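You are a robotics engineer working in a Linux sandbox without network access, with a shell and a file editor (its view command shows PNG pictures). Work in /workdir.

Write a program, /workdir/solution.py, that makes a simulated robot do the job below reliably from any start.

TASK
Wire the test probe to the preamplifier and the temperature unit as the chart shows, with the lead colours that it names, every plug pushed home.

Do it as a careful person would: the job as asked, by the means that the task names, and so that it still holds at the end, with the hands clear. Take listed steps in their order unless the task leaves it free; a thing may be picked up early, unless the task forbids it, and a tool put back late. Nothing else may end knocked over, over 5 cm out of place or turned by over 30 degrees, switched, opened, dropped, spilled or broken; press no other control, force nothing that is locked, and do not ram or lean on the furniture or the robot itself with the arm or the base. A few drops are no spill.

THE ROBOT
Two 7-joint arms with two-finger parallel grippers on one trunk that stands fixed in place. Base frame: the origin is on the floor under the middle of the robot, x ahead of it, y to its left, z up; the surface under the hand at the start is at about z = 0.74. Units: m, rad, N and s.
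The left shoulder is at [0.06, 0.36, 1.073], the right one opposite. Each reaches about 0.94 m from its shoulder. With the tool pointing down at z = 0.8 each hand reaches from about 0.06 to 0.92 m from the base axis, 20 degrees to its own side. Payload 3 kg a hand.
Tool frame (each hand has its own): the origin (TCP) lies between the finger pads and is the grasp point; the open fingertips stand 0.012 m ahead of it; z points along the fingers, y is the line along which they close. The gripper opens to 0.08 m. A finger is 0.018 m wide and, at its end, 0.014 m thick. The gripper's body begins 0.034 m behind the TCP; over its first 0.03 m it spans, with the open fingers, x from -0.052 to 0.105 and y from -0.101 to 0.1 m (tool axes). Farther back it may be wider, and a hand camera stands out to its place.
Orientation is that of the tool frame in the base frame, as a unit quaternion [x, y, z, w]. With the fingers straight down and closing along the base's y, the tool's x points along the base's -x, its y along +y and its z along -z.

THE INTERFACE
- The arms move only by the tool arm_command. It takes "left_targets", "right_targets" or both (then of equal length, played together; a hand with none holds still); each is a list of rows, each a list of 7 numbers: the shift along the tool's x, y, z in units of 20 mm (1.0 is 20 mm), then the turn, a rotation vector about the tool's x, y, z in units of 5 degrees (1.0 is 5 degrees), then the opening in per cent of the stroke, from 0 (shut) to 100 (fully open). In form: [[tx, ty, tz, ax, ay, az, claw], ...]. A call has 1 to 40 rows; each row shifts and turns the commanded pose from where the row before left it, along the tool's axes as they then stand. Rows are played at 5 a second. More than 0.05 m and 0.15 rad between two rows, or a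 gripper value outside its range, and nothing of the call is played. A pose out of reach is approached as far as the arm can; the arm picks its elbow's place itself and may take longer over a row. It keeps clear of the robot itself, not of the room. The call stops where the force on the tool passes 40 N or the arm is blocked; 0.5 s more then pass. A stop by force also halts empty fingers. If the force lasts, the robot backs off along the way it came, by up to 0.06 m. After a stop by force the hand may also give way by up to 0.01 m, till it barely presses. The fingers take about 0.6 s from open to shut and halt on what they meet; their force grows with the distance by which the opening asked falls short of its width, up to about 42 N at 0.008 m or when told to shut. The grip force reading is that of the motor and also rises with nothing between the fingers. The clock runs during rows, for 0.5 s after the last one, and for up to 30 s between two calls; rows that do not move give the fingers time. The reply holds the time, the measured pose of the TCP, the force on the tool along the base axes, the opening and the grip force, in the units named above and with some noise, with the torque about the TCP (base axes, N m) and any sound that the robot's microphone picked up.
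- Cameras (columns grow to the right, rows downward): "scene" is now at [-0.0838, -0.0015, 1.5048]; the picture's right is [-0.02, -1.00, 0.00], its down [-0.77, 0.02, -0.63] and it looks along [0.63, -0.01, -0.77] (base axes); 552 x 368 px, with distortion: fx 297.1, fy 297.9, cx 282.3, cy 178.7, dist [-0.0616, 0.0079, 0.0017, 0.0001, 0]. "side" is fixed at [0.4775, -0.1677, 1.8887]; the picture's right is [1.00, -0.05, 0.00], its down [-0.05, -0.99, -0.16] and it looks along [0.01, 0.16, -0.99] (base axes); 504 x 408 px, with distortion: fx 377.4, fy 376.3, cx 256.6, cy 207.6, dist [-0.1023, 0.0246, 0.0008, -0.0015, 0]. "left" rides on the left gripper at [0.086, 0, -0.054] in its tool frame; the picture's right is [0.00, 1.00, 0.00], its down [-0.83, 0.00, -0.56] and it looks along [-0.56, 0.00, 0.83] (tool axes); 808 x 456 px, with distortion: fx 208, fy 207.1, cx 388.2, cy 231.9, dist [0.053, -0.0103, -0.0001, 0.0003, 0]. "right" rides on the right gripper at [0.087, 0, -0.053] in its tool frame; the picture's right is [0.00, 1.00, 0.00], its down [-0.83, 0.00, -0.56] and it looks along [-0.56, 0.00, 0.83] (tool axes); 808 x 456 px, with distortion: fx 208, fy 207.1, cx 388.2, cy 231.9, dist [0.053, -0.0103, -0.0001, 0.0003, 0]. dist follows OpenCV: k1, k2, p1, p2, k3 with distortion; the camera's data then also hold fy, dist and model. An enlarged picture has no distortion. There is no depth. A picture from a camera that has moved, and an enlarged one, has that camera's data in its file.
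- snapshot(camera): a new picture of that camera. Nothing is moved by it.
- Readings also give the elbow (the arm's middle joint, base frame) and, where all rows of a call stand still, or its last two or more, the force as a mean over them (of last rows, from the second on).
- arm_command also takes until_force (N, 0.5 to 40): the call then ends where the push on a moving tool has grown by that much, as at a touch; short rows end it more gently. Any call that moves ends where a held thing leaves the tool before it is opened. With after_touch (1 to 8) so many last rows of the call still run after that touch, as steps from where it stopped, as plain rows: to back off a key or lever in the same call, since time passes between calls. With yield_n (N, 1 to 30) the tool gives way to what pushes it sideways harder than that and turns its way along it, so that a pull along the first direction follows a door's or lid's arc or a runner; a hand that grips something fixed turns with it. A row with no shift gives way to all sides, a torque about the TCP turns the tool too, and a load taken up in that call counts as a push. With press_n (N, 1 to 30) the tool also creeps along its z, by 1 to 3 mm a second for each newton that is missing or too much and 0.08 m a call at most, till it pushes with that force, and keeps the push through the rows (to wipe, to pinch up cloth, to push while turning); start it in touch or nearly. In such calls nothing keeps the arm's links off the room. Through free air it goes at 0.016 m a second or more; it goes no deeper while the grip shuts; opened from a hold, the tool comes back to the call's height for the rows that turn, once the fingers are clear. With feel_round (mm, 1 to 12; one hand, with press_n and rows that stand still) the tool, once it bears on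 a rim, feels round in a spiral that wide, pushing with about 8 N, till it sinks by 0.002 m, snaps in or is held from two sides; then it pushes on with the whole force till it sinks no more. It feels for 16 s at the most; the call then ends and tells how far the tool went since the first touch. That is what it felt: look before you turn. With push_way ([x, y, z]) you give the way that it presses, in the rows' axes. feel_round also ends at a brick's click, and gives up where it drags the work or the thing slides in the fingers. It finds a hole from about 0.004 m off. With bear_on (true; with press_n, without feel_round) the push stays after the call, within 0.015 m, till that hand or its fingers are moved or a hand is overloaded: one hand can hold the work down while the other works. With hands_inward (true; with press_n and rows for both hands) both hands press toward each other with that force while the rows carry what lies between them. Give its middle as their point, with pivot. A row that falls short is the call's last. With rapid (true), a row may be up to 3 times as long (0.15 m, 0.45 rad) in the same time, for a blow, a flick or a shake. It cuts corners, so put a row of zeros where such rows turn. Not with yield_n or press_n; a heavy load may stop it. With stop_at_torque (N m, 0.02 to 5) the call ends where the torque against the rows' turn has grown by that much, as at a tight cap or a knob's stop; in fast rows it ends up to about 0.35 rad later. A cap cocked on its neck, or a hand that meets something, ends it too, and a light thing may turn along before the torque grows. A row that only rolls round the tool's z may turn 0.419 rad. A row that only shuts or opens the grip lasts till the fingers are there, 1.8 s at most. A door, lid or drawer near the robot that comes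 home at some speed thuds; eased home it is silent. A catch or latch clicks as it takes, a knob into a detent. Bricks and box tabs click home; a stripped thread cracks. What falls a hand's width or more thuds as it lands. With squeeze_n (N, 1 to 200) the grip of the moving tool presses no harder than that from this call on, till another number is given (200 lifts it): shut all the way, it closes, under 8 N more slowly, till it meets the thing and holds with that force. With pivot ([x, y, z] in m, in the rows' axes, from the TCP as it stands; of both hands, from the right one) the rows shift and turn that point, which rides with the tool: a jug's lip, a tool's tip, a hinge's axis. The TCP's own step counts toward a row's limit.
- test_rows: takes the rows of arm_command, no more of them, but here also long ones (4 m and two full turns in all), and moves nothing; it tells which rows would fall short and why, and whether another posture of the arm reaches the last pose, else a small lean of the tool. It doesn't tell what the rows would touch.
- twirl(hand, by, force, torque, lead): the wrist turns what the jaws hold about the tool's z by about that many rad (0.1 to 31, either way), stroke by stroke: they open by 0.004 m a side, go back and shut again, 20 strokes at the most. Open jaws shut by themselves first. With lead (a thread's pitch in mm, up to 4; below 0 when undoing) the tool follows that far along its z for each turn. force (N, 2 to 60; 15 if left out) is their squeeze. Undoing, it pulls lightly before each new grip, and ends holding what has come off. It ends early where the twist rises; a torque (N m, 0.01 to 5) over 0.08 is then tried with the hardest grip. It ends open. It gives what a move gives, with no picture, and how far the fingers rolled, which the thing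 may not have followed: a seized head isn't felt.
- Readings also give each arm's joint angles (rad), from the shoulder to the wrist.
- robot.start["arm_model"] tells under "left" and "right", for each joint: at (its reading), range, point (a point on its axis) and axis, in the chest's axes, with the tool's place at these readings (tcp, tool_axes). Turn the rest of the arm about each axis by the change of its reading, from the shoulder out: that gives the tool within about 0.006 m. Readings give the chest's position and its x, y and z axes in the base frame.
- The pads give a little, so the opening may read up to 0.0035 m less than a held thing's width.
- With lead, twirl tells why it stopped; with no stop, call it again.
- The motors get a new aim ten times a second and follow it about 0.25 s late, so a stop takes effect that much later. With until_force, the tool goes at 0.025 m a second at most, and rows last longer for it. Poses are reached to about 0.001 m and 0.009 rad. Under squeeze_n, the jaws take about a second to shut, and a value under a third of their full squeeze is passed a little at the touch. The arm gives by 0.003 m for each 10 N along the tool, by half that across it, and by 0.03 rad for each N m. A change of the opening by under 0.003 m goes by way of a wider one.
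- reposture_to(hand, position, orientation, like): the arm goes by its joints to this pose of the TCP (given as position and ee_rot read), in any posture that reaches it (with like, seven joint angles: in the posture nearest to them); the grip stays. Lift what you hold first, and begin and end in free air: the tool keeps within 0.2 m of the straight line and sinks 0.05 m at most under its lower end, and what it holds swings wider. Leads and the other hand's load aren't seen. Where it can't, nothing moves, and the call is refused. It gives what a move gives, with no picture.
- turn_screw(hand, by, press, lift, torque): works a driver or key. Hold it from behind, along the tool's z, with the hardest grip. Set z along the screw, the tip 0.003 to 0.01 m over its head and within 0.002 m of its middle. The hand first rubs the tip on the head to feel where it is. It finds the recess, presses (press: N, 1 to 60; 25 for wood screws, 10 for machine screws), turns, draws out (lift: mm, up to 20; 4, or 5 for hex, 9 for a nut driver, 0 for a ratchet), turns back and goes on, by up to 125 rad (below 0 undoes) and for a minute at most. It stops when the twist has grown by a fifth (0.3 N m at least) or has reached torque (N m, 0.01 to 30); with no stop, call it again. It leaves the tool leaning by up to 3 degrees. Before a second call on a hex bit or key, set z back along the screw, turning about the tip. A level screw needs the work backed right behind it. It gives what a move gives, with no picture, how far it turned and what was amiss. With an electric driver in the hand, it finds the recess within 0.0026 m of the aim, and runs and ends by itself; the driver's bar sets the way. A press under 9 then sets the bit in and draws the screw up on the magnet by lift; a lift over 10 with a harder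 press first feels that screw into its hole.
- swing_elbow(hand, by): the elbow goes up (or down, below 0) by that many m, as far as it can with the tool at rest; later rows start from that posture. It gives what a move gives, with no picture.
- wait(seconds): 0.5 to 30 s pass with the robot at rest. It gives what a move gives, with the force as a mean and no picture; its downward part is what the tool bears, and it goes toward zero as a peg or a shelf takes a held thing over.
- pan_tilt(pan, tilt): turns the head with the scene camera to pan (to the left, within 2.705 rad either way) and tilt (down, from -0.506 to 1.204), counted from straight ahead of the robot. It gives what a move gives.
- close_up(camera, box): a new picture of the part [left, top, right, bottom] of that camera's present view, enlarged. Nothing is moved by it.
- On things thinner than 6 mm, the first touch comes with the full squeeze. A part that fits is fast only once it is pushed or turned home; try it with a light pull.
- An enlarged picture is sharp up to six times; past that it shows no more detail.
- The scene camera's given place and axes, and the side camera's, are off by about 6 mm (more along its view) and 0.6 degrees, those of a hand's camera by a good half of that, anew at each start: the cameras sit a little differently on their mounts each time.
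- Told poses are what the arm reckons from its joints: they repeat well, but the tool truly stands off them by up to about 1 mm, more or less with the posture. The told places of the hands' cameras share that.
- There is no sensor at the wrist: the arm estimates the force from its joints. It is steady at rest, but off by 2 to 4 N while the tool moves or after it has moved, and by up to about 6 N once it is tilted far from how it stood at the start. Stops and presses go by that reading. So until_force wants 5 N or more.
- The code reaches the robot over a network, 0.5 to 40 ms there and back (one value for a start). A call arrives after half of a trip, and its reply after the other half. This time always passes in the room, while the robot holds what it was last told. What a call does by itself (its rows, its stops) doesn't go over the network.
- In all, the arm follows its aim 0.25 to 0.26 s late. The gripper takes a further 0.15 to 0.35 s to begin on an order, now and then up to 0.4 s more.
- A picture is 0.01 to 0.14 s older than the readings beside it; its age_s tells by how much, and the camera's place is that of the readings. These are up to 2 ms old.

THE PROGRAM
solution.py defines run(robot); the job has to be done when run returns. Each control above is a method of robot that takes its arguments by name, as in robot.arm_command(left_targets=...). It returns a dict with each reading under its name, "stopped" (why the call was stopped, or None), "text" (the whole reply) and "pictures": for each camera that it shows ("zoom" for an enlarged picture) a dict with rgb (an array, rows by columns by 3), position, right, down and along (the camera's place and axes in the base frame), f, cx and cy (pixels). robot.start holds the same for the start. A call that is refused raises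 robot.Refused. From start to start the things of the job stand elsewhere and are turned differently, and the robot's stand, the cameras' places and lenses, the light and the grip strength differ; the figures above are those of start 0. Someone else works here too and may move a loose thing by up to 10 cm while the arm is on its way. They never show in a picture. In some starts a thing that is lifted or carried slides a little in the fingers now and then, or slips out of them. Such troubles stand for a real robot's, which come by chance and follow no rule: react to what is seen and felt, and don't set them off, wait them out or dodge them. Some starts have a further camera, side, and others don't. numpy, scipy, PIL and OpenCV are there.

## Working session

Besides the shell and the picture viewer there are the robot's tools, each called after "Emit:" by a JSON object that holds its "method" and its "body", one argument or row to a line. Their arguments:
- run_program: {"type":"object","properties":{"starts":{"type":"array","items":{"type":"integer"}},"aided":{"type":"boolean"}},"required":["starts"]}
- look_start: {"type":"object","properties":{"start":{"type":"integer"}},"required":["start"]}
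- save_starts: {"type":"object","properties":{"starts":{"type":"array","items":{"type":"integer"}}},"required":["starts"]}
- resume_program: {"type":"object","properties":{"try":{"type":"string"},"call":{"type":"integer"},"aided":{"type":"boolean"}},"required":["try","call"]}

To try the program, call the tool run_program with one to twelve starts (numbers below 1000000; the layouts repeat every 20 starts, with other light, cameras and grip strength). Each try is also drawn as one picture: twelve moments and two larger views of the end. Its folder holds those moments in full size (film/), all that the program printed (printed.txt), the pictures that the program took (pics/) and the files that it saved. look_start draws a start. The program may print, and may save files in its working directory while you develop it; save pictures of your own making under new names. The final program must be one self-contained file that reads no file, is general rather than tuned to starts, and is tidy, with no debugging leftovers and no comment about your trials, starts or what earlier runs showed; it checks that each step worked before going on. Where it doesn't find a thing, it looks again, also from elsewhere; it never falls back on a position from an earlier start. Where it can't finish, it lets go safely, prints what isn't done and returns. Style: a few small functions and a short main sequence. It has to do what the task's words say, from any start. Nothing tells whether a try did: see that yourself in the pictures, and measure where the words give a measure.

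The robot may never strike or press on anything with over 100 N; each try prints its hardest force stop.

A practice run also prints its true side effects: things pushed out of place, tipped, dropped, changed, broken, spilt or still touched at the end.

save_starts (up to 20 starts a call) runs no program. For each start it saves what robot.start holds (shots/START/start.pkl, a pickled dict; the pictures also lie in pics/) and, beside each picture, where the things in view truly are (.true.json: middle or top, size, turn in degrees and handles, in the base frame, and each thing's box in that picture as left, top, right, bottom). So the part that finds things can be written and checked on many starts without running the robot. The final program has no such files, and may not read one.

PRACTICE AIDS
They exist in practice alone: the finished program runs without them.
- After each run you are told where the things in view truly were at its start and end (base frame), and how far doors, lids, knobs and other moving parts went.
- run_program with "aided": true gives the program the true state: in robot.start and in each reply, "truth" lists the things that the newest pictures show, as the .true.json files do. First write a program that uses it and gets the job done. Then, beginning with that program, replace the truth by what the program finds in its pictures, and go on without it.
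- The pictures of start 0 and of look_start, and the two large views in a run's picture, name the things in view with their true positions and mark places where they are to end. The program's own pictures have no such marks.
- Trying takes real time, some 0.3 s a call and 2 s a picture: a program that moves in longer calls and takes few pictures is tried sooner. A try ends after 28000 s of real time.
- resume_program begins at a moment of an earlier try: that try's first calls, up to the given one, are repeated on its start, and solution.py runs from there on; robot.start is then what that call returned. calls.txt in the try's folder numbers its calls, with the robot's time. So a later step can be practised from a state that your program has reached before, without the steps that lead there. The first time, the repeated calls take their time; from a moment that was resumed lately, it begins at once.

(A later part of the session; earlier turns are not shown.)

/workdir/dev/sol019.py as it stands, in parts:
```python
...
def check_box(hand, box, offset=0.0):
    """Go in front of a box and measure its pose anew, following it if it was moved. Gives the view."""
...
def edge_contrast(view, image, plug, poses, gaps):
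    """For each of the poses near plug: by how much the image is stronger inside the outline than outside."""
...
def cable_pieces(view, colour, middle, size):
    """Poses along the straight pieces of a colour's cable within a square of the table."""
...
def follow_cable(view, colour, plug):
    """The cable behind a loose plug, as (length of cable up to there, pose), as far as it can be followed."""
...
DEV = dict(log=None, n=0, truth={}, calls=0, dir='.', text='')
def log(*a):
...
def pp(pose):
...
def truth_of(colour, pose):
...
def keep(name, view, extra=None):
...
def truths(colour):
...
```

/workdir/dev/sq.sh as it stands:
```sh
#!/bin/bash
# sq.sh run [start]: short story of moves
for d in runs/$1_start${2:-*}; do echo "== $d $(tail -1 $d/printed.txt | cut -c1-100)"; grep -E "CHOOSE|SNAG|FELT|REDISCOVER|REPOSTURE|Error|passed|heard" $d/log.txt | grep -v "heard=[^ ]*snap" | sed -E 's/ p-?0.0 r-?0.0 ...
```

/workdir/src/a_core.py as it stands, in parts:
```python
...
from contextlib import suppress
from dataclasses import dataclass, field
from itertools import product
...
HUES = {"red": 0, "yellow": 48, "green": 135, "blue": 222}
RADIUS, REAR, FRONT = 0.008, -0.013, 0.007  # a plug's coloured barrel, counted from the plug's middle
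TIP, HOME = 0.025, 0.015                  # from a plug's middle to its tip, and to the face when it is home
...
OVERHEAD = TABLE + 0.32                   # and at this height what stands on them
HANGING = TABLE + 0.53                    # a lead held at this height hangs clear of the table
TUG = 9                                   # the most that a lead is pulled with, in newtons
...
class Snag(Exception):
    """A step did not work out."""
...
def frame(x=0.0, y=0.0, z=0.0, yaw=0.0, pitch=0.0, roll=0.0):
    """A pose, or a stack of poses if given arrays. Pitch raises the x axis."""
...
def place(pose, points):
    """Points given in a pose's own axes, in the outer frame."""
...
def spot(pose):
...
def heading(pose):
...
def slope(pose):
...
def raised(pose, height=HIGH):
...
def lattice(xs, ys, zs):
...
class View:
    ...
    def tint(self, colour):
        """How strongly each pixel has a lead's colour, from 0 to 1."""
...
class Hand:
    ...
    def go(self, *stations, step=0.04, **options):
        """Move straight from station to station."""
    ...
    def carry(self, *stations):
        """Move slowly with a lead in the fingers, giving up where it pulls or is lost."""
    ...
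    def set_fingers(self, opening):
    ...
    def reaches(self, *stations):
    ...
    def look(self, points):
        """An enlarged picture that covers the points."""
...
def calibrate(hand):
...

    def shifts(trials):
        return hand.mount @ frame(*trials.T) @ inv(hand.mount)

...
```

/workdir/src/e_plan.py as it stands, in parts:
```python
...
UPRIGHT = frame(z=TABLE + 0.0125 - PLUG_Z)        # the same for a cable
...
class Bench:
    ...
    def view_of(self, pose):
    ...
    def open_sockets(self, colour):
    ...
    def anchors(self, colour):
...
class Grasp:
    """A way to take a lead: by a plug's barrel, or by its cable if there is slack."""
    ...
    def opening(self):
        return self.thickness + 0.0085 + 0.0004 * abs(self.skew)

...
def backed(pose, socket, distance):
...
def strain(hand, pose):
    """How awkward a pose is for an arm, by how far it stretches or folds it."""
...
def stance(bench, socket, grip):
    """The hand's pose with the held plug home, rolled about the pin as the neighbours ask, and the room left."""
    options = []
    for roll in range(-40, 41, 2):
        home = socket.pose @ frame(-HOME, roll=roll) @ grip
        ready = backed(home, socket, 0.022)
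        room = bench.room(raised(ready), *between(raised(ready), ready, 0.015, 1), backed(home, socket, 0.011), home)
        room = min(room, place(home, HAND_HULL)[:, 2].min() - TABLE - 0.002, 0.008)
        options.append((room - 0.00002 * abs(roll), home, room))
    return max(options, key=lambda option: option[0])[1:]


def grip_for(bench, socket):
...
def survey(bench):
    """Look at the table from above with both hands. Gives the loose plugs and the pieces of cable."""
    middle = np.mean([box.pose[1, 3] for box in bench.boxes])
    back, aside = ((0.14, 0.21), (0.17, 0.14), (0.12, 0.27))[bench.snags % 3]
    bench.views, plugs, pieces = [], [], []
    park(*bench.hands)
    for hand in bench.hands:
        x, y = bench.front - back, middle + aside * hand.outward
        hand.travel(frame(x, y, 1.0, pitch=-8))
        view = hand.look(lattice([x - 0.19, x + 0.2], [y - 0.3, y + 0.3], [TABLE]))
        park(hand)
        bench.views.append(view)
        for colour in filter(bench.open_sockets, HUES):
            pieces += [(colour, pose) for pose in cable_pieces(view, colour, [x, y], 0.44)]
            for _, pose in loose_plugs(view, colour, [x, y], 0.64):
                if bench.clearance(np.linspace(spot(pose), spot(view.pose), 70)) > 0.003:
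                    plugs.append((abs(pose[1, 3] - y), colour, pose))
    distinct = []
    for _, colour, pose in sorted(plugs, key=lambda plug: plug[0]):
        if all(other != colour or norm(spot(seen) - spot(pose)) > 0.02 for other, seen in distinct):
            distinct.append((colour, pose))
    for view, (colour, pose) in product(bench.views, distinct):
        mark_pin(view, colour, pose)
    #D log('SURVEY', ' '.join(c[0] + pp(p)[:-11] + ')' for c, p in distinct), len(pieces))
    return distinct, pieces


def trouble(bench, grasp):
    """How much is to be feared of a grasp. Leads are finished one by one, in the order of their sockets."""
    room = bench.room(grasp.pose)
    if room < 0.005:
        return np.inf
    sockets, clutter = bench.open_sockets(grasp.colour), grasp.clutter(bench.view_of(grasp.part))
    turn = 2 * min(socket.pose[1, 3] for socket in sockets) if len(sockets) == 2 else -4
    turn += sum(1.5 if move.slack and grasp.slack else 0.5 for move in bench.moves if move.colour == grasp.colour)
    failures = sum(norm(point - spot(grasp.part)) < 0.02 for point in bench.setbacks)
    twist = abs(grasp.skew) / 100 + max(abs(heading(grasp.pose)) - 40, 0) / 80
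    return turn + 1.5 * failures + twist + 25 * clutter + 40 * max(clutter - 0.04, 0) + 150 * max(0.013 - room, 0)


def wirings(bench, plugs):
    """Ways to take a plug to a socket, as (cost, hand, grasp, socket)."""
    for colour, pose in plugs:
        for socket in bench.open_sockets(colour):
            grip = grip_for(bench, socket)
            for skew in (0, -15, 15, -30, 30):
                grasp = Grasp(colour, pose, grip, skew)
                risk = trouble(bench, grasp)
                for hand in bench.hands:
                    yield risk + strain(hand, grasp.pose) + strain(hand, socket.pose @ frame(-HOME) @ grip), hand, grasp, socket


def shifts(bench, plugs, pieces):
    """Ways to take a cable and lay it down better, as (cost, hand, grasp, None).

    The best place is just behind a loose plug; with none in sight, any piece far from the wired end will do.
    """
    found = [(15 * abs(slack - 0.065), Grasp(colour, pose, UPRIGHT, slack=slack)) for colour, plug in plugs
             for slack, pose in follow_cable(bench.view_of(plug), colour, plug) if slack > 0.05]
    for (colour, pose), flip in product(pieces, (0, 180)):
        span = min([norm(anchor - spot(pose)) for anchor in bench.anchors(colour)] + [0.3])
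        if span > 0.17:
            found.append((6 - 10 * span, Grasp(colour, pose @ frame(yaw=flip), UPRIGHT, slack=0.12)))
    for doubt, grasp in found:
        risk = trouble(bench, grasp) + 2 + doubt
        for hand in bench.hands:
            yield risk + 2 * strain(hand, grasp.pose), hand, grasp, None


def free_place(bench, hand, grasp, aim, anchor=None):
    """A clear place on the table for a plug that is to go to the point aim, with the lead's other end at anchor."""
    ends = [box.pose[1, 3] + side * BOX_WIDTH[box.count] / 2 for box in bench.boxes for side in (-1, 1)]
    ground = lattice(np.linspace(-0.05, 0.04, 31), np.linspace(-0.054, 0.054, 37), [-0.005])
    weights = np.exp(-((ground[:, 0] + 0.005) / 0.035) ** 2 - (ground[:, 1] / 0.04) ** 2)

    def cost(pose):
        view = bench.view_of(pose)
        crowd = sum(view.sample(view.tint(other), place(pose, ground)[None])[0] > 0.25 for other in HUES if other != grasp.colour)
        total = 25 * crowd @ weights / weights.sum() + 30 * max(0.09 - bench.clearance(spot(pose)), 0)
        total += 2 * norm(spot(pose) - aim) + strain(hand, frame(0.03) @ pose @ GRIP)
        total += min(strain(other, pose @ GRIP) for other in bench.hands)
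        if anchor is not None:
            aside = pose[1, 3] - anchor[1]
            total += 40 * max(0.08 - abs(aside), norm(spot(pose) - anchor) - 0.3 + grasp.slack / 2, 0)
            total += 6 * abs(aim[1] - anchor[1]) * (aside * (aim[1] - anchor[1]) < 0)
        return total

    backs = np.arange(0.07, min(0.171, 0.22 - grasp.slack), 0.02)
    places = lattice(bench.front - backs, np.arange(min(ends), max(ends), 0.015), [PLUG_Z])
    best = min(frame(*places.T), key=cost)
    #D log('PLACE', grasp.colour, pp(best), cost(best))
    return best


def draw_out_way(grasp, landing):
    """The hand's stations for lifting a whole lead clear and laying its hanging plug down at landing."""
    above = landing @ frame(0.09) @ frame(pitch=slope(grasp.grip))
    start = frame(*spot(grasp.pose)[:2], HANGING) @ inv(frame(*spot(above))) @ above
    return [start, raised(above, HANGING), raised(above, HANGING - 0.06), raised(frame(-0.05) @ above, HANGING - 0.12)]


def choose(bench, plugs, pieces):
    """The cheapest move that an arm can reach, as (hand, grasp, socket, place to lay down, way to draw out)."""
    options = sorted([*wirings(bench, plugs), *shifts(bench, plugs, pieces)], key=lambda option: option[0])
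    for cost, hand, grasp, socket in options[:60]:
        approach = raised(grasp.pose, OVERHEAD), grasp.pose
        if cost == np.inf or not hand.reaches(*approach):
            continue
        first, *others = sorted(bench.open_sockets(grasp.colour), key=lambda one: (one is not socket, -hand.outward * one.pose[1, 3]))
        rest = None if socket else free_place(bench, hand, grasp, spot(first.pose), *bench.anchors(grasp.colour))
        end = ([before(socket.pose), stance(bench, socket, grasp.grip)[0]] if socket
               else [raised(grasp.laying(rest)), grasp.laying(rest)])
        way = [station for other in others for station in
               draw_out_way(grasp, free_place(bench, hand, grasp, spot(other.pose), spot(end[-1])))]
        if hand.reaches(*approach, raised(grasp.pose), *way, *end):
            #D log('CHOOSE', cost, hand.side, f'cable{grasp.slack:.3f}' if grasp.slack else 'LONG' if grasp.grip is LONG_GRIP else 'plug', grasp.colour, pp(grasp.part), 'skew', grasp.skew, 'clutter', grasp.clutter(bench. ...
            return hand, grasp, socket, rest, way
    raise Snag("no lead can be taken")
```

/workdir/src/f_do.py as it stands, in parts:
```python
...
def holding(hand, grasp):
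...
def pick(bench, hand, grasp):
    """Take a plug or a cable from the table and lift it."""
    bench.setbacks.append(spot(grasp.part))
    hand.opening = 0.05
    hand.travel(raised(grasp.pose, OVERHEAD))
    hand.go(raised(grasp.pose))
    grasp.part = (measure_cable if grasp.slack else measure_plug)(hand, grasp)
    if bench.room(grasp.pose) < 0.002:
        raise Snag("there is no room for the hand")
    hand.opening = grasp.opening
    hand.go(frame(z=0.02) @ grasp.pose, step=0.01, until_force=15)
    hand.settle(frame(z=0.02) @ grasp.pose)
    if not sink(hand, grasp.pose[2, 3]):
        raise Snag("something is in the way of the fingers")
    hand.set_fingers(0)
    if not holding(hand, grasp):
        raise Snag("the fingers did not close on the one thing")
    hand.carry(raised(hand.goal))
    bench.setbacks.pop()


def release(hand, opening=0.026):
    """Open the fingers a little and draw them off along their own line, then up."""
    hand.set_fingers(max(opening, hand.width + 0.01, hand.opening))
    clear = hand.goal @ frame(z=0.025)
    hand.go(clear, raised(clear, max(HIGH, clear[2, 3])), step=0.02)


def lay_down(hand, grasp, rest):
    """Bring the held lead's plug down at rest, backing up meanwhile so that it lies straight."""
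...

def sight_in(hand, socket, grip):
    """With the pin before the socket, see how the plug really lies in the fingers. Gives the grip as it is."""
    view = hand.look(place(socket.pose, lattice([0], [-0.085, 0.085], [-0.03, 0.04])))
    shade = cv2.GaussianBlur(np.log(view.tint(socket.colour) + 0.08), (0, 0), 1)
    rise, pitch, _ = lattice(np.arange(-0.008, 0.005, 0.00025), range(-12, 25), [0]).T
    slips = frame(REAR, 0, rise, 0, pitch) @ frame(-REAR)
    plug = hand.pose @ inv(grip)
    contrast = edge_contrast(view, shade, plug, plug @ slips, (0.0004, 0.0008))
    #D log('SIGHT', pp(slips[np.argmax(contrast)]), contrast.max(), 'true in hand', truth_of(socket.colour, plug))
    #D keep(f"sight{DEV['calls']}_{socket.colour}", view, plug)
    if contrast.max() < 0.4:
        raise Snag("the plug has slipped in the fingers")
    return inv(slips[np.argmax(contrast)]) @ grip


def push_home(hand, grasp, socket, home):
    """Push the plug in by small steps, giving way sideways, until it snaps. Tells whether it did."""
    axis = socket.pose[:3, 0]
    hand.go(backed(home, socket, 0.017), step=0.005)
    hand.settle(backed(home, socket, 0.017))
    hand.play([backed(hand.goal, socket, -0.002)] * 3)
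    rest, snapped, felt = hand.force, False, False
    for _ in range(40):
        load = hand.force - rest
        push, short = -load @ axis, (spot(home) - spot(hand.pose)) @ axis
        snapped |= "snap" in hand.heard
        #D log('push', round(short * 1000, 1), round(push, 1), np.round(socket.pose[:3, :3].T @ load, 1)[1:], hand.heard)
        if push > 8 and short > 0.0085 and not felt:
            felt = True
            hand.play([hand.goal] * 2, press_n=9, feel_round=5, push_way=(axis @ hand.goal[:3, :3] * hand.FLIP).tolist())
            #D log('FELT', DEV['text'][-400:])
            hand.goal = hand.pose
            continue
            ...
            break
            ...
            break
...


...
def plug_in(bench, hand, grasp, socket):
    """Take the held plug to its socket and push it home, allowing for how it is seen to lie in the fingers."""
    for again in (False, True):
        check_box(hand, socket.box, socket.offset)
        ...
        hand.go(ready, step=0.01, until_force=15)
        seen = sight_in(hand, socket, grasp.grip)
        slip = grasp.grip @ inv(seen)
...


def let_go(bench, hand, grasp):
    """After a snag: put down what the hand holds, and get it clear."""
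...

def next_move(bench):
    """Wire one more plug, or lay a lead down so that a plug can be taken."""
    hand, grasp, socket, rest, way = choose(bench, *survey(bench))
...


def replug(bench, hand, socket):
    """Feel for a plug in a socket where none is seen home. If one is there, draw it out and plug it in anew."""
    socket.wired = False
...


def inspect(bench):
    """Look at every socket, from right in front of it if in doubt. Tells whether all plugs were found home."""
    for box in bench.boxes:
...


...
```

```bash
cd /workdir; grep -h "\] X" runs/020_start*/log.txt | cut -c1-170
```

```text
[75] X old 0.12 off [21.6  2.3  0. ] yaw -175 tilt 90 | laid (0.606 0.304 1.142 y1 t92) (0.530 0.325 0.758 y-173 t46)
[82] X A 0.12 off [ 8.1 -0.7  0. ] yaw -160 tilt 90 | laid (0.526 0.304 1.061 y1 t92) (0.523 0.294 0.749 y-154 t83)
[90] X B 0.12 off [-1.1 -0.9  0. ] yaw -147 tilt 90 | laid (0.507 0.244 0.961 y1 t95) (0.541 0.299 0.748 y23 t90)
[98] X C 0.12 off [ 0.3 -2.9  0. ] yaw -153 tilt 90 | laid (0.527 0.303 0.960 y1 t95) (0.545 0.278 0.748 y-14 t90)
[105] X old -0.12 off [-2.5  1.7  0. ] yaw 58 tilt 90 | laid (0.608 0.064 1.140 y1 t95) (0.555 0.086 0.754 y-136 t58)
[112] X A -0.12 off [ 1.8 -2.8  0.6] yaw 174 tilt 58 | laid (0.527 0.064 1.060 y1 t95) (0.574 0.036 0.754 y-174 t58)
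[120] X B -0.12 off [-0.1  1.8  0. ] yaw 14 tilt 90 | laid (0.508 0.124 0.959 y1 t98) (0.544 0.085 0.748 y6 t90)
[128] X C -0.12 off [-8.  -4.5  0. ] yaw 47 tilt 88 | laid (0.528 0.065 0.959 y1 t98) (0.460 0.054 0.748 y15 t90)
[135] X old -0.2 off [4.9 7.  0. ] yaw 12 tilt 90 | laid (0.609 -0.015 1.139 y3 t105) (0.605 0.036 0.754 y-125 t60)
[142] X A -0.2 off [3.2 1.1 0. ] yaw 23 tilt 90 | laid (0.529 -0.016 1.056 y3 t105) (0.583 -0.018 0.749 y-139 t85)
[150] X B -0.2 off [ 2.  -3.3  0. ] yaw 26 tilt 87 | laid (0.509 0.084 0.955 y4 t107) (0.576 -0.046 0.748 y-18 t89)
[158] X C -0.2 off [-3.9 -3.1  0. ] yaw 50 tilt 90 | laid (0.530 -0.016 0.955 y4 t107) (0.489 -0.039 0.748 y17 t90)
[70] X old 0.12 snag the left arm did not arrive (out of reach)
[77] X A 0.12 off [  9.6 -13.9   0. ] yaw 19 tilt 90 | laid (0.414 0.428 1.058 y0 t93) (0.541 0.338 0.753 y-110 t62)
[85] X B 0.12 off [ 2.1 -2.4  0. ] yaw -166 tilt 90 | laid (0.395 0.369 0.958 y0 t93) (0.465 0.410 0.748 y12 t90)
[93] X C 0.12 off [0.6 3.3 0. ] yaw -151 tilt 90 | laid (0.416 0.429 0.957 y0 t93) (0.447 0.467 0.748 y17 t90)
[100] X old -0.12 off [1.8 3.6 0. ] yaw 5 tilt 90 | laid (0.495 0.188 1.137 y0 t93) (0.465 0.207 0.754 y-153 t60)
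[107] X A -0.12 off [ 0.5 -2.7  0. ] yaw 18 tilt 90 | laid (0.416 0.188 1.057 y0 t93) (0.447 0.149 0.749 y-150 t83)
[115] X B -0.12 off [-0.5 -0.9  0. ] yaw 16 tilt 90 | laid (0.398 0.249 0.956 y0 t95) (0.436 0.174 0.748 y-6 t90)
[123] X C -0.12 off [-5.4 -3.2  0. ] yaw 40 tilt 90 | laid (0.418 0.189 0.954 y1 t96) (0.363 0.176 0.748 y14 t90)
[130] X old -0.2 off [ 4.  -0.1  0. ] yaw 43 tilt 90 | laid (0.499 0.108 1.133 y-1 t96) (0.449 0.115 0.754 y-155 t60)
[137] X A -0.2 off [0.7 3.  0. ] yaw 24 tilt 90 | laid (0.419 0.109 1.053 y-1 t96) (0.447 0.127 0.749 y-149 t84)
[145] X B -0.2 off [-0.   4.3  0. ] yaw 22 tilt 90 | laid (0.400 0.209 0.952 y-1 t97) (0.440 0.147 0.748 y13 t90)
[153] X C -0.2 off [-0.  -2.2  0.6] yaw 163 tilt 60 | laid (0.419 0.109 0.951 y-1 t97) (0.446 0.086 0.754 y-164 t60)
```

```bash
cd /workdir; python3 - <<'E'
from dev.sub import sub
sub('src/a_core.py', [('from dataclasses import dataclass, field','from dataclasses import dataclass, field, replace')])
sub('src/e_plan.py', [
('''    options = []
    for roll in range(-40, 41, 2):''','''    bench, options = replace(bench, sockets=[other for other in bench.sockets if other is not socket]), []
    for roll in range(-40, 41, 2):'''),
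('''        return self.thickness + 0.0085 + 0.0004 * abs(self.skew)''',
 '''        skew = np.radians(abs(self.skew))
        return self.thickness / np.cos(skew) + 0.018 * np.tan(skew) + 0.0085'''),
(('def trouble(','def wirings'),'''def priority(bench, colour):
    """Leads are finished one by one, in the order of their sockets; one that gives trouble has to wait."""
    sockets = bench.open_sockets(colour)
    turn = 2 * min(socket.pose[1, 3] for socket in sockets) if len(sockets) == 2 else -10
    return turn + 0.5 * sum(move.colour == colour for move in bench.moves)


def trouble(bench, grasp):
    """How much is to be feared of taking a lead from the table in this way."""
    room = bench.room(grasp.pose)
    if room < 0.005:
        return np.inf
    clutter = grasp.clutter(bench.view_of(grasp.part))
    failures = sum(norm(point - spot(grasp.part)) < 0.02 for point in bench.setbacks)
    twist = abs(grasp.skew) / 100 + max(abs(grasp.skew) - 30, 0) / 10 + max(abs(heading(grasp.pose)) - 40, 0) / 80
    return 1.5 * failures + twist + 25 * clutter + 40 * max(clutter - 0.04, 0) + 150 * max(0.013 - room, 0)


'''),
('for skew in (0, -15, 15, -30, 30):','for skew in range(-45, 46, 15):'),
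(('def shifts(','def free_place'),'''def shifts(bench, plugs, pieces):
    """Ways to take a cable, best just behind a loose plug, and lay it down better, as (cost, hand, grasp, None)."""
    found = [(2 + 15 * abs(slack - 0.065), Grasp(colour, pose, UPRIGHT, slack=slack)) for colour, plug in plugs
             for slack, pose in follow_cable(bench.view_of(plug), colour, plug) if slack > 0.05]
    found += [(5, Grasp(colour, pose @ frame(yaw=flip), UPRIGHT, slack=0.12))
              for (colour, pose), flip in product(pieces, (0, 180)) if not bench.anchors(colour)]
    for doubt, grasp in found:
        risk = doubt + trouble(bench, grasp) + sum(move.colour == grasp.colour and move.slack > 0 for move in bench.moves)
        for hand in bench.hands:
            yield risk + 2 * strain(hand, grasp.pose), hand, grasp, None


def grasp_in(bench, socket):
    """The way to take the plug that is in a socket."""
    grip = grip_for(bench, socket)
    return Grasp(socket.colour, stance(bench, socket, grip)[0] @ inv(grip), grip)


def restarts(bench):
    """Ways to draw out the plug of a half-wired lead and begin that lead anew, as (cost, hand, grasp, socket)."""
    for socket in bench.sockets:
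        if socket.wired and bench.open_sockets(socket.colour):
            grasp = grasp_in(bench, socket)
            risk = 4.5 + 3 * sum(norm(spot(move.part) - spot(grasp.part)) < 0.02 for move in bench.moves)
            for hand in bench.hands:
                yield risk + 2 * strain(hand, grasp.pose), hand, grasp, socket


'''),
(('def draw_out_way','def choose'),'''def draw_out_way(grasp, landing, socket):
    """The hand's stations for lifting a whole lead clear, and laying its hanging plug down straight at landing."""
    x, y = spot(landing)[:2]
    behind = max(x - 0.06, 0.4)
    points = [(*spot(grasp.pose)[:2], HANGING), (x + 0.09, y, HANGING), (x + 0.09, y, HANGING - 0.06),
              (behind, y, HANGING - 0.18), (behind, (y + socket[1]) / 2, HANGING - 0.3)]
    return [frame(*point, pitch=slope(grasp.grip)) for point in points]


'''),
(('    options = sorted([*wirings',"        end = (["),'''    options = [(cost + priority(bench, grasp.colour), hand, grasp, socket) for cost, hand, grasp, socket in
               (*wirings(bench, plugs), *shifts(bench, plugs, pieces), *restarts(bench)) if cost < np.inf]
    for cost, hand, grasp, socket in sorted(options, key=lambda option: option[0])[:60]:
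        approach = raised(grasp.pose, OVERHEAD), grasp.pose
        if not hand.reaches(*approach):
            continue
        goals = sorted(bench.open_sockets(grasp.colour), key=lambda goal: -hand.outward * goal.pose[1, 3])
        first = socket or goals[0]
        rest = None if socket else free_place(bench, hand, grasp, spot(first.pose), *bench.anchors(grasp.colour))
'''),
('''        way = [station for other in others for station in
               draw_out_way(grasp, free_place(bench, hand, grasp, spot(other.pose), spot(end[-1])))]
''','''        way = [station for goal in goals if goal is not first for station in
               draw_out_way(grasp, free_place(bench, hand, grasp, spot(goal.pose), spot(end[-1])), spot(end[-1]))]
'''),
('''def draw_out_way(grasp, landing, socket):''','''def draw_out_way(grasp, landing, end):'''),
('''(y + socket[1]) / 2''','''(y + end[1]) / 2'''),
('''f'cable{grasp.slack:.3f}' if grasp.slack else''','''f'cable{grasp.slack:.3f}' if grasp.slack else 'RESTART' if socket.wired else'''),
('''            pieces += [(colour, pose) for pose in cable_pieces(view, colour, [x, y], 0.44)]''','''            pieces += [(colour, pose) for pose in cable_pieces(view, colour, [x, y], 0.44)]'''),
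])
sub('src/f_do.py', [
(('def sight_in(','def push_home'),'''def sight_in(hand, socket, grip, doubt):
    """With the pin before the socket, see how the plug has slipped in the fingers. Gives the grip as it is now.

    With doubt, a slip that is within the error of seeing it is not believed.
    """
    view = hand.look(place(socket.pose, lattice([0], [-0.085, 0.085], [-0.03, 0.04])))
    shade = cv2.GaussianBlur(np.log(view.tint(socket.colour) + 0.08), (0, 0), 1)
    rise, pitch, _ = lattice(np.arange(-0.008, 0.005, 0.00025), range(-12, 25), [0]).T
    slips, plug = frame(REAR, 0, rise, 0, pitch) @ frame(-REAR), hand.pose @ inv(grip)
    contrast = edge_contrast(view, shade, plug, plug @ slips, (0.0004, 0.0008))
    #D log('SIGHT', pp(slips[np.argmax(contrast)]), contrast.max(), 'true in hand', truth_of(socket.colour, plug))
    #D keep(f"sight{DEV['calls']}_{socket.colour}", view, plug)
    if contrast.max() < 0.4:
        raise Snag("the plug has slipped in the fingers")
    tip = slips[np.argmax(contrast)] @ frame(TIP)
    rise, pitch = (seen - doubt * np.clip(seen, -error, error) for seen, error in ((tip[2, 3], 0.0012), (slope(tip), 2.5)))
    return frame(TIP) @ inv(frame(TIP, 0, rise, 0, pitch)) @ grip


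'''),
('    for again in (False, True):','    for doubt in (True, False):'),
(('        seen = sight_in(','            raise Snag("there is no room for the hand")\n        socket.wired'),'''        home, room = stance(bench, socket, sight_in(hand, socket, grasp.grip, doubt))
        #D log('STANCE', pp(home), room)
        if room < -0.0015:
'''),
('''def release(hand''','''def unplug(bench, hand, grasp, socket):
    """Take the plug that is in a socket, draw it out and lift it."""
    check_box(hand, socket.box, socket.offset)
    home = stance(bench, socket, grasp.grip)[0]
    above = home @ frame(z=0.025)
    hand.opening = 0.026
    hand.go(raised(above))
    hand.go(above, backed(home, socket, 0.001), step=0.01, until_force=TUG)
    hand.set_fingers(0)
    socket.wired = not hand.empty
    if not holding(hand, grasp):
        release(hand)
        raise Snag("the fingers did not close on a plug in the socket")
    socket.wired = False
    hand.go(backed(home, socket, 0.022), step=0.002, until_force=15)
    hand.carry(raised(hand.goal))


def release(hand'''),
(('def next_move(','def inspect'),'''def make_move(bench, hand, grasp, socket, rest=None, way=()):
    """Take a lead along a way, then plug it in or, without a socket, lay it down at rest."""
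    bench.moves.append(grasp)
    #D DEV['colour'] = grasp.colour
    try:
        if socket and socket.wired:
            unplug(bench, hand, grasp, socket)
        else:
            pick(bench, hand, grasp)
        hand.carry(*way)
        #D log('LAID', truths(DEV['colour']))
        if socket:
            plug_in(bench, hand, grasp, socket)
        else:
            lay_down(hand, grasp, rest)
    except Snag:
        let_go(bench, hand, grasp)
        raise


'''),
('''    """Look at every socket, from right in front of it if in doubt. Tells whether all plugs were found home."""''',
'''    """Look at every socket, and redo the first one whose plug is not seen home. Tells whether all were."""'''),
('''                replug(bench, hand, socket)
''','''                make_move(bench, hand, grasp_in(bench, socket), socket)
'''),
('''                next_move(bench)
''','''                make_move(bench, *choose(bench, *survey(bench)))
'''),
])
E
python3 dev/build.py; cat > dev/x_restart.py <<'E'

_choose = choose
def choose(bench, plugs, pieces):
    half = [c for c in HUES if len(bench.open_sockets(c)) == 1]
    if half and half[0] not in DEV.setdefault('done', []):
        DEV['done'].append(half[0]); return _choose(bench, [], [])
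    return _choose(bench, plugs, pieces)
E
python3 dev/build.py src/*.py dev/x_restart.py
```

```text
1247 lines
1254 lines
```

Emit:
{"method": "run_program", "body": {
  "starts": [19,14],
  "aided": true
}}

```text
start 19: the program ran to its end; ended at 1612 s after 914 calls; force stops 0; side effects: none; picture: runs/021_start19/film.png
truly, at the start (base frame, m): blue lead middle [0.398, 0.218, 0.743]; blue plug middle [0.542, 0.205, 0.748], turned -122.0 degrees; blue plug middle [0.473, 0.093, 0.748], turned -122.0 degrees; red lead middle [0.464, -0.009, 0.744]; red plug middle [0.575, 0.074, 0.748], turned -83.0 degrees; red plug middle [0.609, -0.052, 0.748], turned -81.0 degrees; yellow lead middle [0.494, -0.143, 0.745]; yellow plug middle [0.633, -0.147, 0.748], turned -121.0 degrees; yellow plug middle [0.578, -0.269, 0.748], turned -119.0 degrees; green lead middle [0.478, -0.44, 0.743]; green plug middle [0.575, -0.332, 0.748], turned -69.0 degrees; green plug middle [0.623, -0.455, 0.748], turned -69.0 degrees; preamplifier middle [0.741, 0.111, 0.793], turned -83.0 degrees; temperature unit middle [0.798, -0.382, 0.793], turned -113.0 degrees; test probe middle [0.758, -0.148, 0.88], turned -94.0 degrees
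truly, at the end (base frame, m): blue lead middle [0.542, -0.027, 0.771]; blue plug middle [0.674, -0.118, 0.786], turned 84.0 degrees; blue plug middle [0.655, 0.075, 0.785], turned 97.0 degrees; red lead middle [0.594, -0.22, 0.76]; red plug middle [0.728, -0.314, 0.785], turned 72.0 degrees; red plug middle [0.668, -0.218, 0.785], turned -93.0 degrees; yellow lead middle [0.551, -0.028, 0.758]; yellow plug middle [0.649, 0.125, 0.785], turned -82.0 degrees; yellow plug middle [0.671, -0.168, 0.785], turned -94.0 degrees; green lead middle [0.555, -0.048, 0.782]; green plug middle [0.678, -0.068, 0.785], turned -94.0 degrees; green plug middle [0.66, 0.025, 0.784], turned 94.0 degrees
wired 17 moves 3 snags

start 14: the program ran to its end; ended at 1352 s after 718 calls; force stops 0; side effects: none; picture: runs/021_start14/film.png
truly, at the start (base frame, m): blue lead middle [0.372, 0.184, 0.743]; blue plug middle [0.5, 0.254, 0.748], turned -88.0 degrees; blue plug middle [0.504, 0.122, 0.748], turned -88.0 degrees; red lead middle [0.395, 0.028, 0.743]; red plug middle [0.54, 0.022, 0.748], turned -119.0 degrees; red plug middle [0.475, -0.093, 0.748], turned -119.0 degrees; yellow lead middle [0.421, -0.184, 0.743]; yellow plug middle [0.554, -0.125, 0.748], turned -93.0 degrees; yellow plug middle [0.547, -0.257, 0.748], turned -93.0 degrees; green lead middle [0.454, -0.39, 0.743]; green plug middle [0.597, -0.362, 0.748], turned -106.0 degrees; green plug middle [0.561, -0.489, 0.748], turned -106.0 degrees
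truly, at the end (base frame, m): blue lead middle [0.478, -0.013, 0.757]; blue plug middle [0.607, 0.09, 0.784], turned -86.0 degrees; blue plug middle [0.592, -0.115, 0.785], turned -90.0 degrees; red lead middle [0.486, -0.266, 0.76]; red plug middle [0.592, -0.215, 0.785], turned -90.0 degrees; red plug middle [0.632, -0.313, 0.785], turned -91.0 degrees; yellow lead middle [0.491, -0.011, 0.766]; yellow plug middle [0.604, 0.14, 0.785], turned -86.0 degrees; yellow plug middle [0.592, -0.165, 0.784], turned -89.0 degrees; green lead middle [0.474, -0.014, 0.759]; green plug middle [0.61, 0.04, 0.785], turned -87.0 degrees; green plug middle [0.591, -0.065, 0.785], turned -89.0 degrees; temperature unit middle [0.722, -0.349, 0.793], turned -91.0 degrees
wired 13 moves 0 snags
```

```bash
cd /workdir; dev/sq.sh 021 | grep -v REPO | cut -c1-120; python3 dev/peaks.py 021; python3 dev/elb.py 021 0.48 | grep " r "; grep -h "SEATED" runs/021_start19/log.txt | cut -c1-130
```

```text
== runs/021_start14 wired 13 moves 0 snags
[58] CHOOSE -0.166 right LONG red (0.475 -0.092 y-29.7) (0.649 -0.312)
[113] CHOOSE -4.538 right RESTART red (0.634 -0.311 0.785 y-0.8 p-0.0 r22.0) clutter 0.037 (0.649 -0.311)
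[120]    t=188.4 r (0.597 -0.314 0.792 y-12.3 p25.8 r24.3) w=0.014  heard=pop
[162] CHOOSE -8.243 right plug red (0.450 -0.182 y40.8) skew 15 (0.608 -0.213)
[211] CHOOSE 0.222 left plug blue (0.499 0.254 y2.3) (0.622 0.090)
[266] CHOOSE -4.466 left RESTART blue (0.607 0.090) (0.622 0.091 0.785 y3.6)
[273]    t=470.9 l (0.576 0.088 0.794 y3.6 p23.1 r0.2) w=0.014  heard=pop
[318] CHOOSE -8.504 right plug blue (0.490 -0.041 y-17.1) (0.607 -0.113)
[367] CHOOSE 0.351 right plug green (0.561 -0.488 y-15.8) (0.606 -0.063)
[423] CHOOSE -4.469 right RESTART green (0.591 -0.063) clutter 0.101 (0.606 -0.063 0.786 y0.7)
[430]    t=778.7 r (0.559 -0.063 0.792 y0.5 p23.0 r-0.3) w=0.014  heard=pop
[472] CHOOSE -8.508 left LONG green (0.470 0.135 y37.7) (0.625 0.042)
[524] CHOOSE 2.109 right cable0.065 yellow (0.483 -0.259 0.742 y-6.3) None
[559] CHOOSE 0.593 right plug yellow (0.506 -0.379 y3.5) (0.607 -0.162)
[614] CHOOSE -4.017 right RESTART yellow (0.592 -0.163) clutter 0.126 (0.607 -0.162 0.785 y1.1)
[621]    t=1175.6 r (0.560 -0.163 0.792 y0.8 p22.6 r-0.0) w=0.015  heard=pop
[664] CHOOSE -7.869 left plug yellow (0.472 0.113 y52.3) skew -15 (0.618 0.141)
== runs/021_start19 wired 17 moves 3 snags
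[58] CHOOSE -0.1 right plug red (0.610 -0.053 y10.2) (0.683 -0.219)
[114] CHOOSE -4.461 right RESTART red (0.668 -0.218) clutter 0.129 (0.683 -0.219 0.785 y-3.5)
[121]    t=198.8 r (0.638 -0.217 0.791 y-4.0 p22.8 r0.2) w=0.014  heard=pop
[165] CHOOSE -8.208 right LONG red (0.498 -0.392 y-71.9) skew 30 (0.742 -0.320)
[214] CHOOSE 0.254 left plug blue (0.474 0.092 y-32.2) (0.670 0.077)
[270] CHOOSE -4.414 left RESTART blue (0.655 0.075) (0.670 0.076 0.785 y6.9)
[277]    t=489.2 l (0.625 0.070 0.792 y6.7 p23.0 r-0.1) w=0.014  heard=pop
[321] CHOOSE -8.317 right plug blue (0.520 -0.084 y-50.3) (0.689 -0.119)
[371] CHOOSE 0.362 right LONG green (0.574 -0.310 y28.6) (0.692 -0.069)
[425] CHOOSE -4.433 right RESTART green (0.678 -0.068 0.785 y-3.8 p-0.0 r12.0) clutter 0.071 (0.693 -0.069)
[432]    t=782.1 r (0.642 -0.067 0.792 y-10.1 p27.4 r13.6) w=0.014  heard=pop
[474] CHOOSE -8.182 right plug green (0.499 0.018 y63.4) skew -15 (0.676 0.027)
[511]    t=929.0 r (0.417 -0.428 1.098 y-0.3 p0.2 r0.3) w=0.08  heard=pop
[523] CHOOSE 0.467 right plug yellow (0.579 -0.259 y-45.7) skew 30 (0.686 -0.169)
[579] CHOOSE -4.443 right RESTART yellow (0.671 -0.168) clutter 0.058 (0.686 -0.169 0.785 y-3.4)
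[586]    t=1069.5 r (0.638 -0.165 0.789 y-3.9 p22.7 r0.2) w=0.014  heard=pop
[627] CHOOSE -7.803 left plug yellow (0.519 0.028 y95.7) skew -30 (0.663 0.126)
[640] SNAG the fingers did not close on the one thing
[656] CHOOSE -5.860 left plug yellow (0.534 0.030 y91.1) skew -30 (0.663 0.126)
[726] SNAG the plug did not go in
[742] CHOOSE -7.267 left plug yellow (0.517 0.052 y57.7) skew -15 (0.664 0.126)
[799] SNAG the fingers did not close on a plug in the socket
[813] CHOOSE -2.920 right RESTART blue (0.674 -0.118) clutter 0.037 (0.689 -0.119 0.785 y-3.4)
[820]    t=1431.3 r (0.641 -0.115 0.789 y-4.0 p22.8 r0.2) w=0.014  heard=pop
[839] FELT t joints allow a turn about the tool's z of: [2.443, -3.316]
heard: snap
[859] CHOOSE -5.965 left plug blue (0.456 0.090 y123.7) skew -30 (0.671 0.077)
021_start14  rLR:10@5s2 rR:9@6s2 r:9@6s3 b:9@5s2 b:11@5s2 b:10@4s1 g:11@3s-0 g:12@6s3 gLR:11@4s-0 y:11@3s0 y:10@6s3 y:11@5s2
021_start19  r:10@5s0 r:12@4s2 rLR:12@5s2 b:8@1s1 b:13@4s1 b:8@4s0 gLR:13@4s1 gR:11@5s1 g:9@5s2 y:8@2s-1 y:8@5s4 y:19@3X y:19@2X y:9@3s0 b:8@9s5 b:10@2s-1
[786] SEATED green (-0.0027 -0.0003 0.0000 y-1.2 p-0.0 r0.0) 0.2553 T[-1.9 -1.  -1.8] y177 tilt93
[786] SEATED yellow (0.0001 -0.0002 0.0000 y0.3 p-0.0 r0.0) 0.3571 T[-2.  -0.2  0.2] y1 tilt88
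[786] SEATED blue (0.0057 0.0003 0.0000 y0.1 p-0.0 r0.0) 0.0 T[ -1.2 -62.1 -37.8] y-126 tilt90
[789] SEATED blue (0.0057 0.0003 0.0000 y0.1 p-0.0 r0.0) 0.0 T[ -1.7 -61.4 -37.6] y-126 tilt90
[902] SEATED green (-0.0026 -0.0004 0.0000 y-0.8 p-0.0 r0.0) 0.2657 T[-2.  -0.4 -1.4] y177 tilt93
[902] SEATED yellow (-0.0004 -0.0005 0.0000 y1.2 p-0.0 r0.0) 0.3622 T[-1.2  0.2 -0.4] y1 tilt89
[902] SEATED blue (-0.0006 -0.0004 0.0000 y0.2 p-0.0 r0.0) 0.3399 T[-1.1 -0.2 -0.4] y-180 tilt90
[907] SEATED green (-0.0002 0.0002 0.0000 y-0.2 p-0.0 r0.0) 0.3379 T[ 0.5  0.9 -0.6] y-1 tilt90
[907] SEATED yellow (-0.0006 0.0003 0.0000 y-1.0 p-0.0 r0.0) 0.4368 T[-0.8  0.6 -0.6] y-1 tilt90
[907] SEATED red (-0.0005 -0.0003 0.0000 y-0.2 p-0.0 r0.0) 0.4527 T[-1.   0.6 -0.6] y0 tilt90
[907] SEATED blue (0.0003 -0.0000 0.0000 y0.4 p-0.0 r0.0) 0.3079 T[-0.6  0.7  0.4] y177 tilt89
[912] SEATED red (-0.0013 0.0001 0.0000 y-0.6 p-0.0 r0.0) 0.4667 T[-1.   0.2 -0.7] y-175 tilt91
```

```bash
cd /workdir; source dev/sh.fn; sh 021_start19 484 512 | grep -v push | cut -c1-150 | sed -n '1,12p;24,40p'; python3 dev/pic.py 2 780 021_start19:466,-488,-492,513
```

```text
[484] t=887.8 r (0.4958 0.0126 0.7559 y47.7 p22.9 r-0.0) F=[-0.4 -0.1 -0.3] w=0.0286 q=[-1.2, -1.4, 2.0, 2.2, 2.0, 1.0, -1.2] 
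[485] t=889.3 r (0.4958 0.0126 0.7560 y47.7 p22.9 r-0.0) F=[-1.1 0.1 0.4] w=0.0149 q=[-1.2, -1.4, 2.0, 2.2, 2.0, 1.0, -1.2] 
[486] t=894.5 r (0.4963 0.0126 0.8718 y47.7 p22.9 r0.1) F=[ 1.2 -0.5 -4.3] w=0.0149 q=[-1.1, -1.3, 1.7, 2.3, 1.8, 1.0, -1.1] 
[486] LAID (0.678 -0.068 0.785 y-4 t90) (0.502 0.020 0.864 y-133 t90)
[487] t=899.5 r (0.6037 0.0192 0.9032 y6.9 p22.9 r0.1) F=[-0.9 -1. -3. ] w=0.0149 q=[-1.3, -1.4, 1.7, 1.9, 1.5, 1.0, -0.2] 
[489] t=902.0 r (0.6315 0.0225 0.8712 y6.9 p22.9 r0.0) F=[ 0. -0.4 0.8] w=0.0149 q=[-1.4, -1.4, 1.8, 1.8, 1.6, 1.0, -0.2] 
[490] t=905.7 r (0.6313 0.0227 0.7919 y6.9 p22.9 r0.0) F=[ 0.8 -0.7 0.7] w=0.0149 q=[-1.5, -1.5, 1.9, 1.8, 1.6, 0.8, -0.2] 
[491] SIGHT (-0.0000 0.0000 0.0000 y0.0 p-1.0 r0.0) 0.7152 true in hand T[-0.2 0.2 -0.3] y-180 tilt90
[491] STANCE (0.6524 0.0244 0.7930 y7.1 p23.0 r0.0) 0.0063
[492] t=906.7 r (0.6367 0.0226 0.7925 y6.9 p22.9 r0.1) F=[-1.6 -0.8 0.4] w=0.0149 q=[-1.5, -1.5, 1.9, 1.7, 1.6, 0.8, -0.2] 
[493] t=907.4 r (0.6354 0.0231 0.7924 y6.9 p22.9 r0.1) F=[-0.6 -1. -0.8] w=0.0149 q=[-1.5, -1.5, 1.9, 1.7, 1.6, 0.8, -0.2] 
[494] t=908.5 r (0.6368 0.0230 0.7923 y6.9 p22.9 r0.1) F=[-0.8 -1.1 -0.2] w=0.0149 q=[-1.5, -1.5, 1.9, 1.7, 1.6, 0.8, -0.2] 
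[506] t=921.9 r (0.6512 0.0248 0.7929 y7.0 p22.6 r-0.0) F=[-13.8 -4.3 2.3] w=0.0149 q=[-1.5, -1.5, 1.9, 1.7, 1.6, 0.8, -0.2] 
[507] t=922.7 r (0.6511 0.0247 0.7928 y7.1 p22.9 r0.1) F=[ 0.2 0.8 -0.7] w=0.0149 q=[-1.5, -1.5, 1.9, 1.7, 1.6, 0.8, -0.2] 
[508] t=924.2 r (0.6510 0.0237 0.7939 y6.7 p22.9 r0.1) F=[ 0.1 -0.2 -0.6] w=0.0258 q=[-1.5, -1.5, 1.9, 1.7, 1.6, 0.8, -0.2] 
[509] t=925.7 r (0.6412 0.0231 0.8705 y6.5 p22.8 r0.2) F=[-1.1 -0.1 -3.6] w=0.0258 q=[-1.5, -1.4, 1.8, 1.8, 1.5, 0.9, -0.2] 
[511] t=929.0 r (0.4176 -0.4281 1.0983 y-0.3 p0.2 r0.3) F=[-0.1 1.2 -1.7] w=0.08 q=[-1.3, -1.0, 0.9, 2.5, 0.7, 1.5, -0.8] heard=pop
```

View /workdir/v/m.jpg

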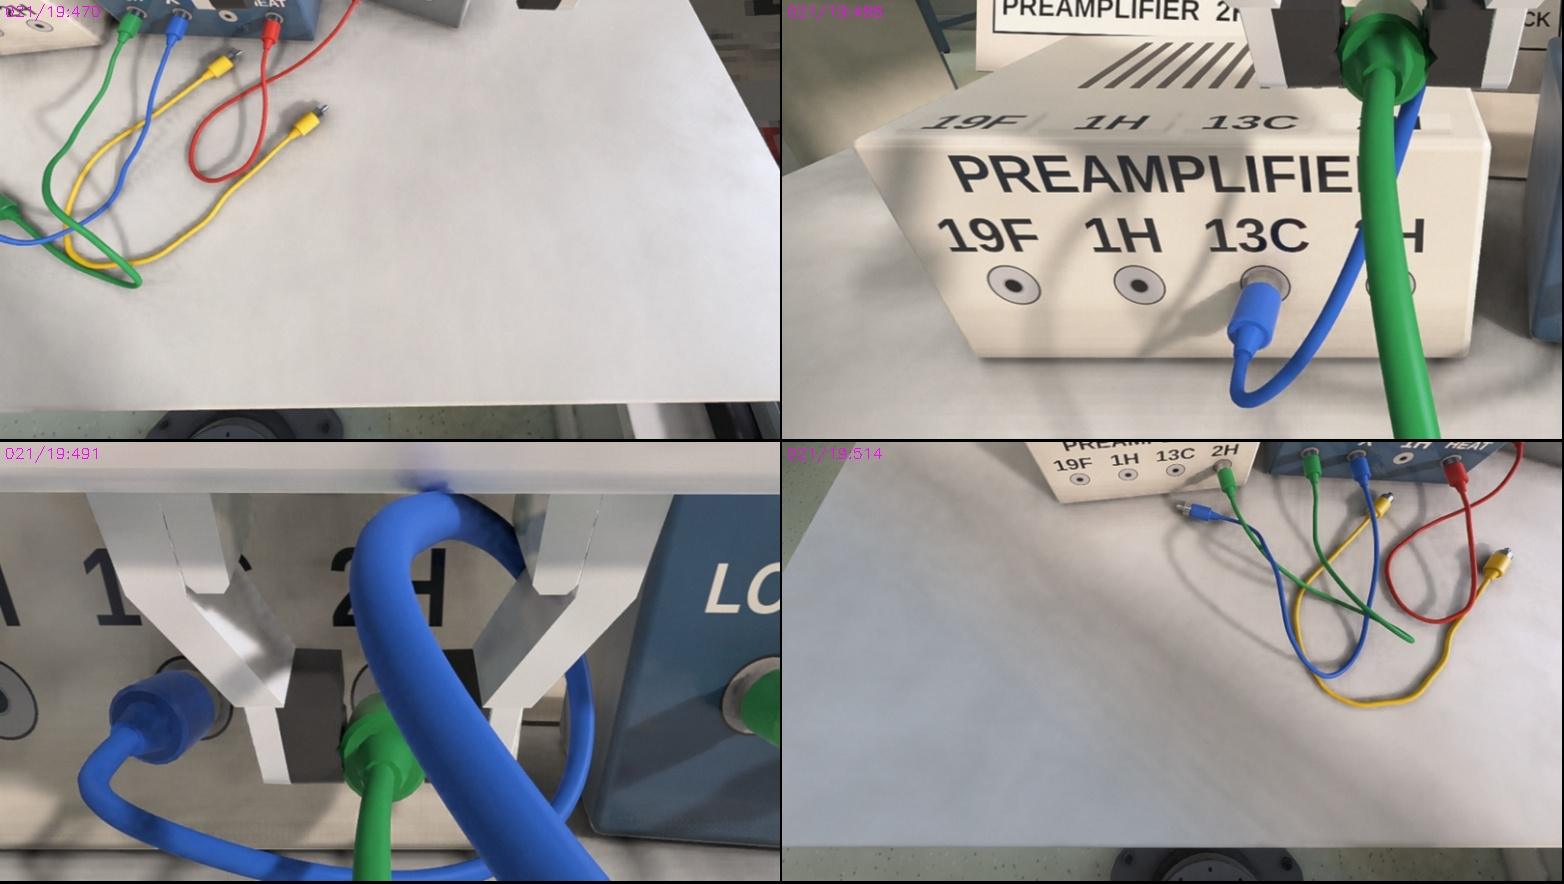

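```bash
cd /workdir; grep -E "MEASURE" runs/021_start19/log.txt | cut -c1-150; python3 dev/pic.py 3 520 021_start19:464,476,479,629,632,-690
```

```text
[64] MEASURE (0.6095 -0.0522 0.7486 y8.7 p-3.7 r0.0) 0.4745 clutter 0.0 T[-0.4  0.3 -0.6] y0 tilt87
[171] MEASURE (0.4982 -0.3914 0.7486 y-70.4 p-2.4 r0.0) 0.4433 clutter 0.0 T[-0.5 -0.1 -0.6] y178 tilt90
[220] MEASURE (0.4736 0.0921 0.7476 y-32.2 p-0.8 r0.0) 0.3791 clutter 0.0 T[-1.   0.5  0.4] y0 tilt90
[327] MEASURE (0.5191 -0.0839 0.7483 y-49.8 p-1.4 r0.0) 0.3908 clutter 0.0 T[ 0.  -0.2 -0.3] y180 tilt90
[377] MEASURE (0.5744 -0.3096 0.7481 y27.9 p-1.7 r0.0) 0.3578 clutter 0.0 T[-0.   0.7 -0.1] y0 tilt90
[480] MEASURE (0.4996 0.0195 0.7482 y62.3 p-1.9 r0.0) 0.3432 clutter 0.1142 T[ 0.1  0.8 -0.2] y-179 tilt90
[529] MEASURE (0.5793 -0.2590 0.7484 y-44.5 p-3.0 r0.0) 0.4202 clutter 0.0 T[-0.2 -0.3 -0.4] y-2 tilt90
[633] MEASURE (0.5188 0.0125 0.7528 y89.8 p-28.8 r-1.2) 0.2185 clutter 0.1142 T[18.5  0.7  4.7] y5 tilt90
[662] MEASURE (0.5329 0.0322 0.7485 y92.8 p4.4 r0.0) 0.4372 clutter 0.179 T[-1.1  0.9  0.6] y-5 tilt95
[748] MEASURE (0.5171 0.0545 0.7484 y56.6 p-3.2 r0.1) 0.4785 clutter 0.0 T[-1.   0.6 -0.4] y0 tilt87
[865] MEASURE (0.4555 0.0914 0.7481 y122.3 p-2.4 r0.0) 0.4298 clutter 0.0 T[-0.1  0.6 -0.1] y-178 tilt90
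```

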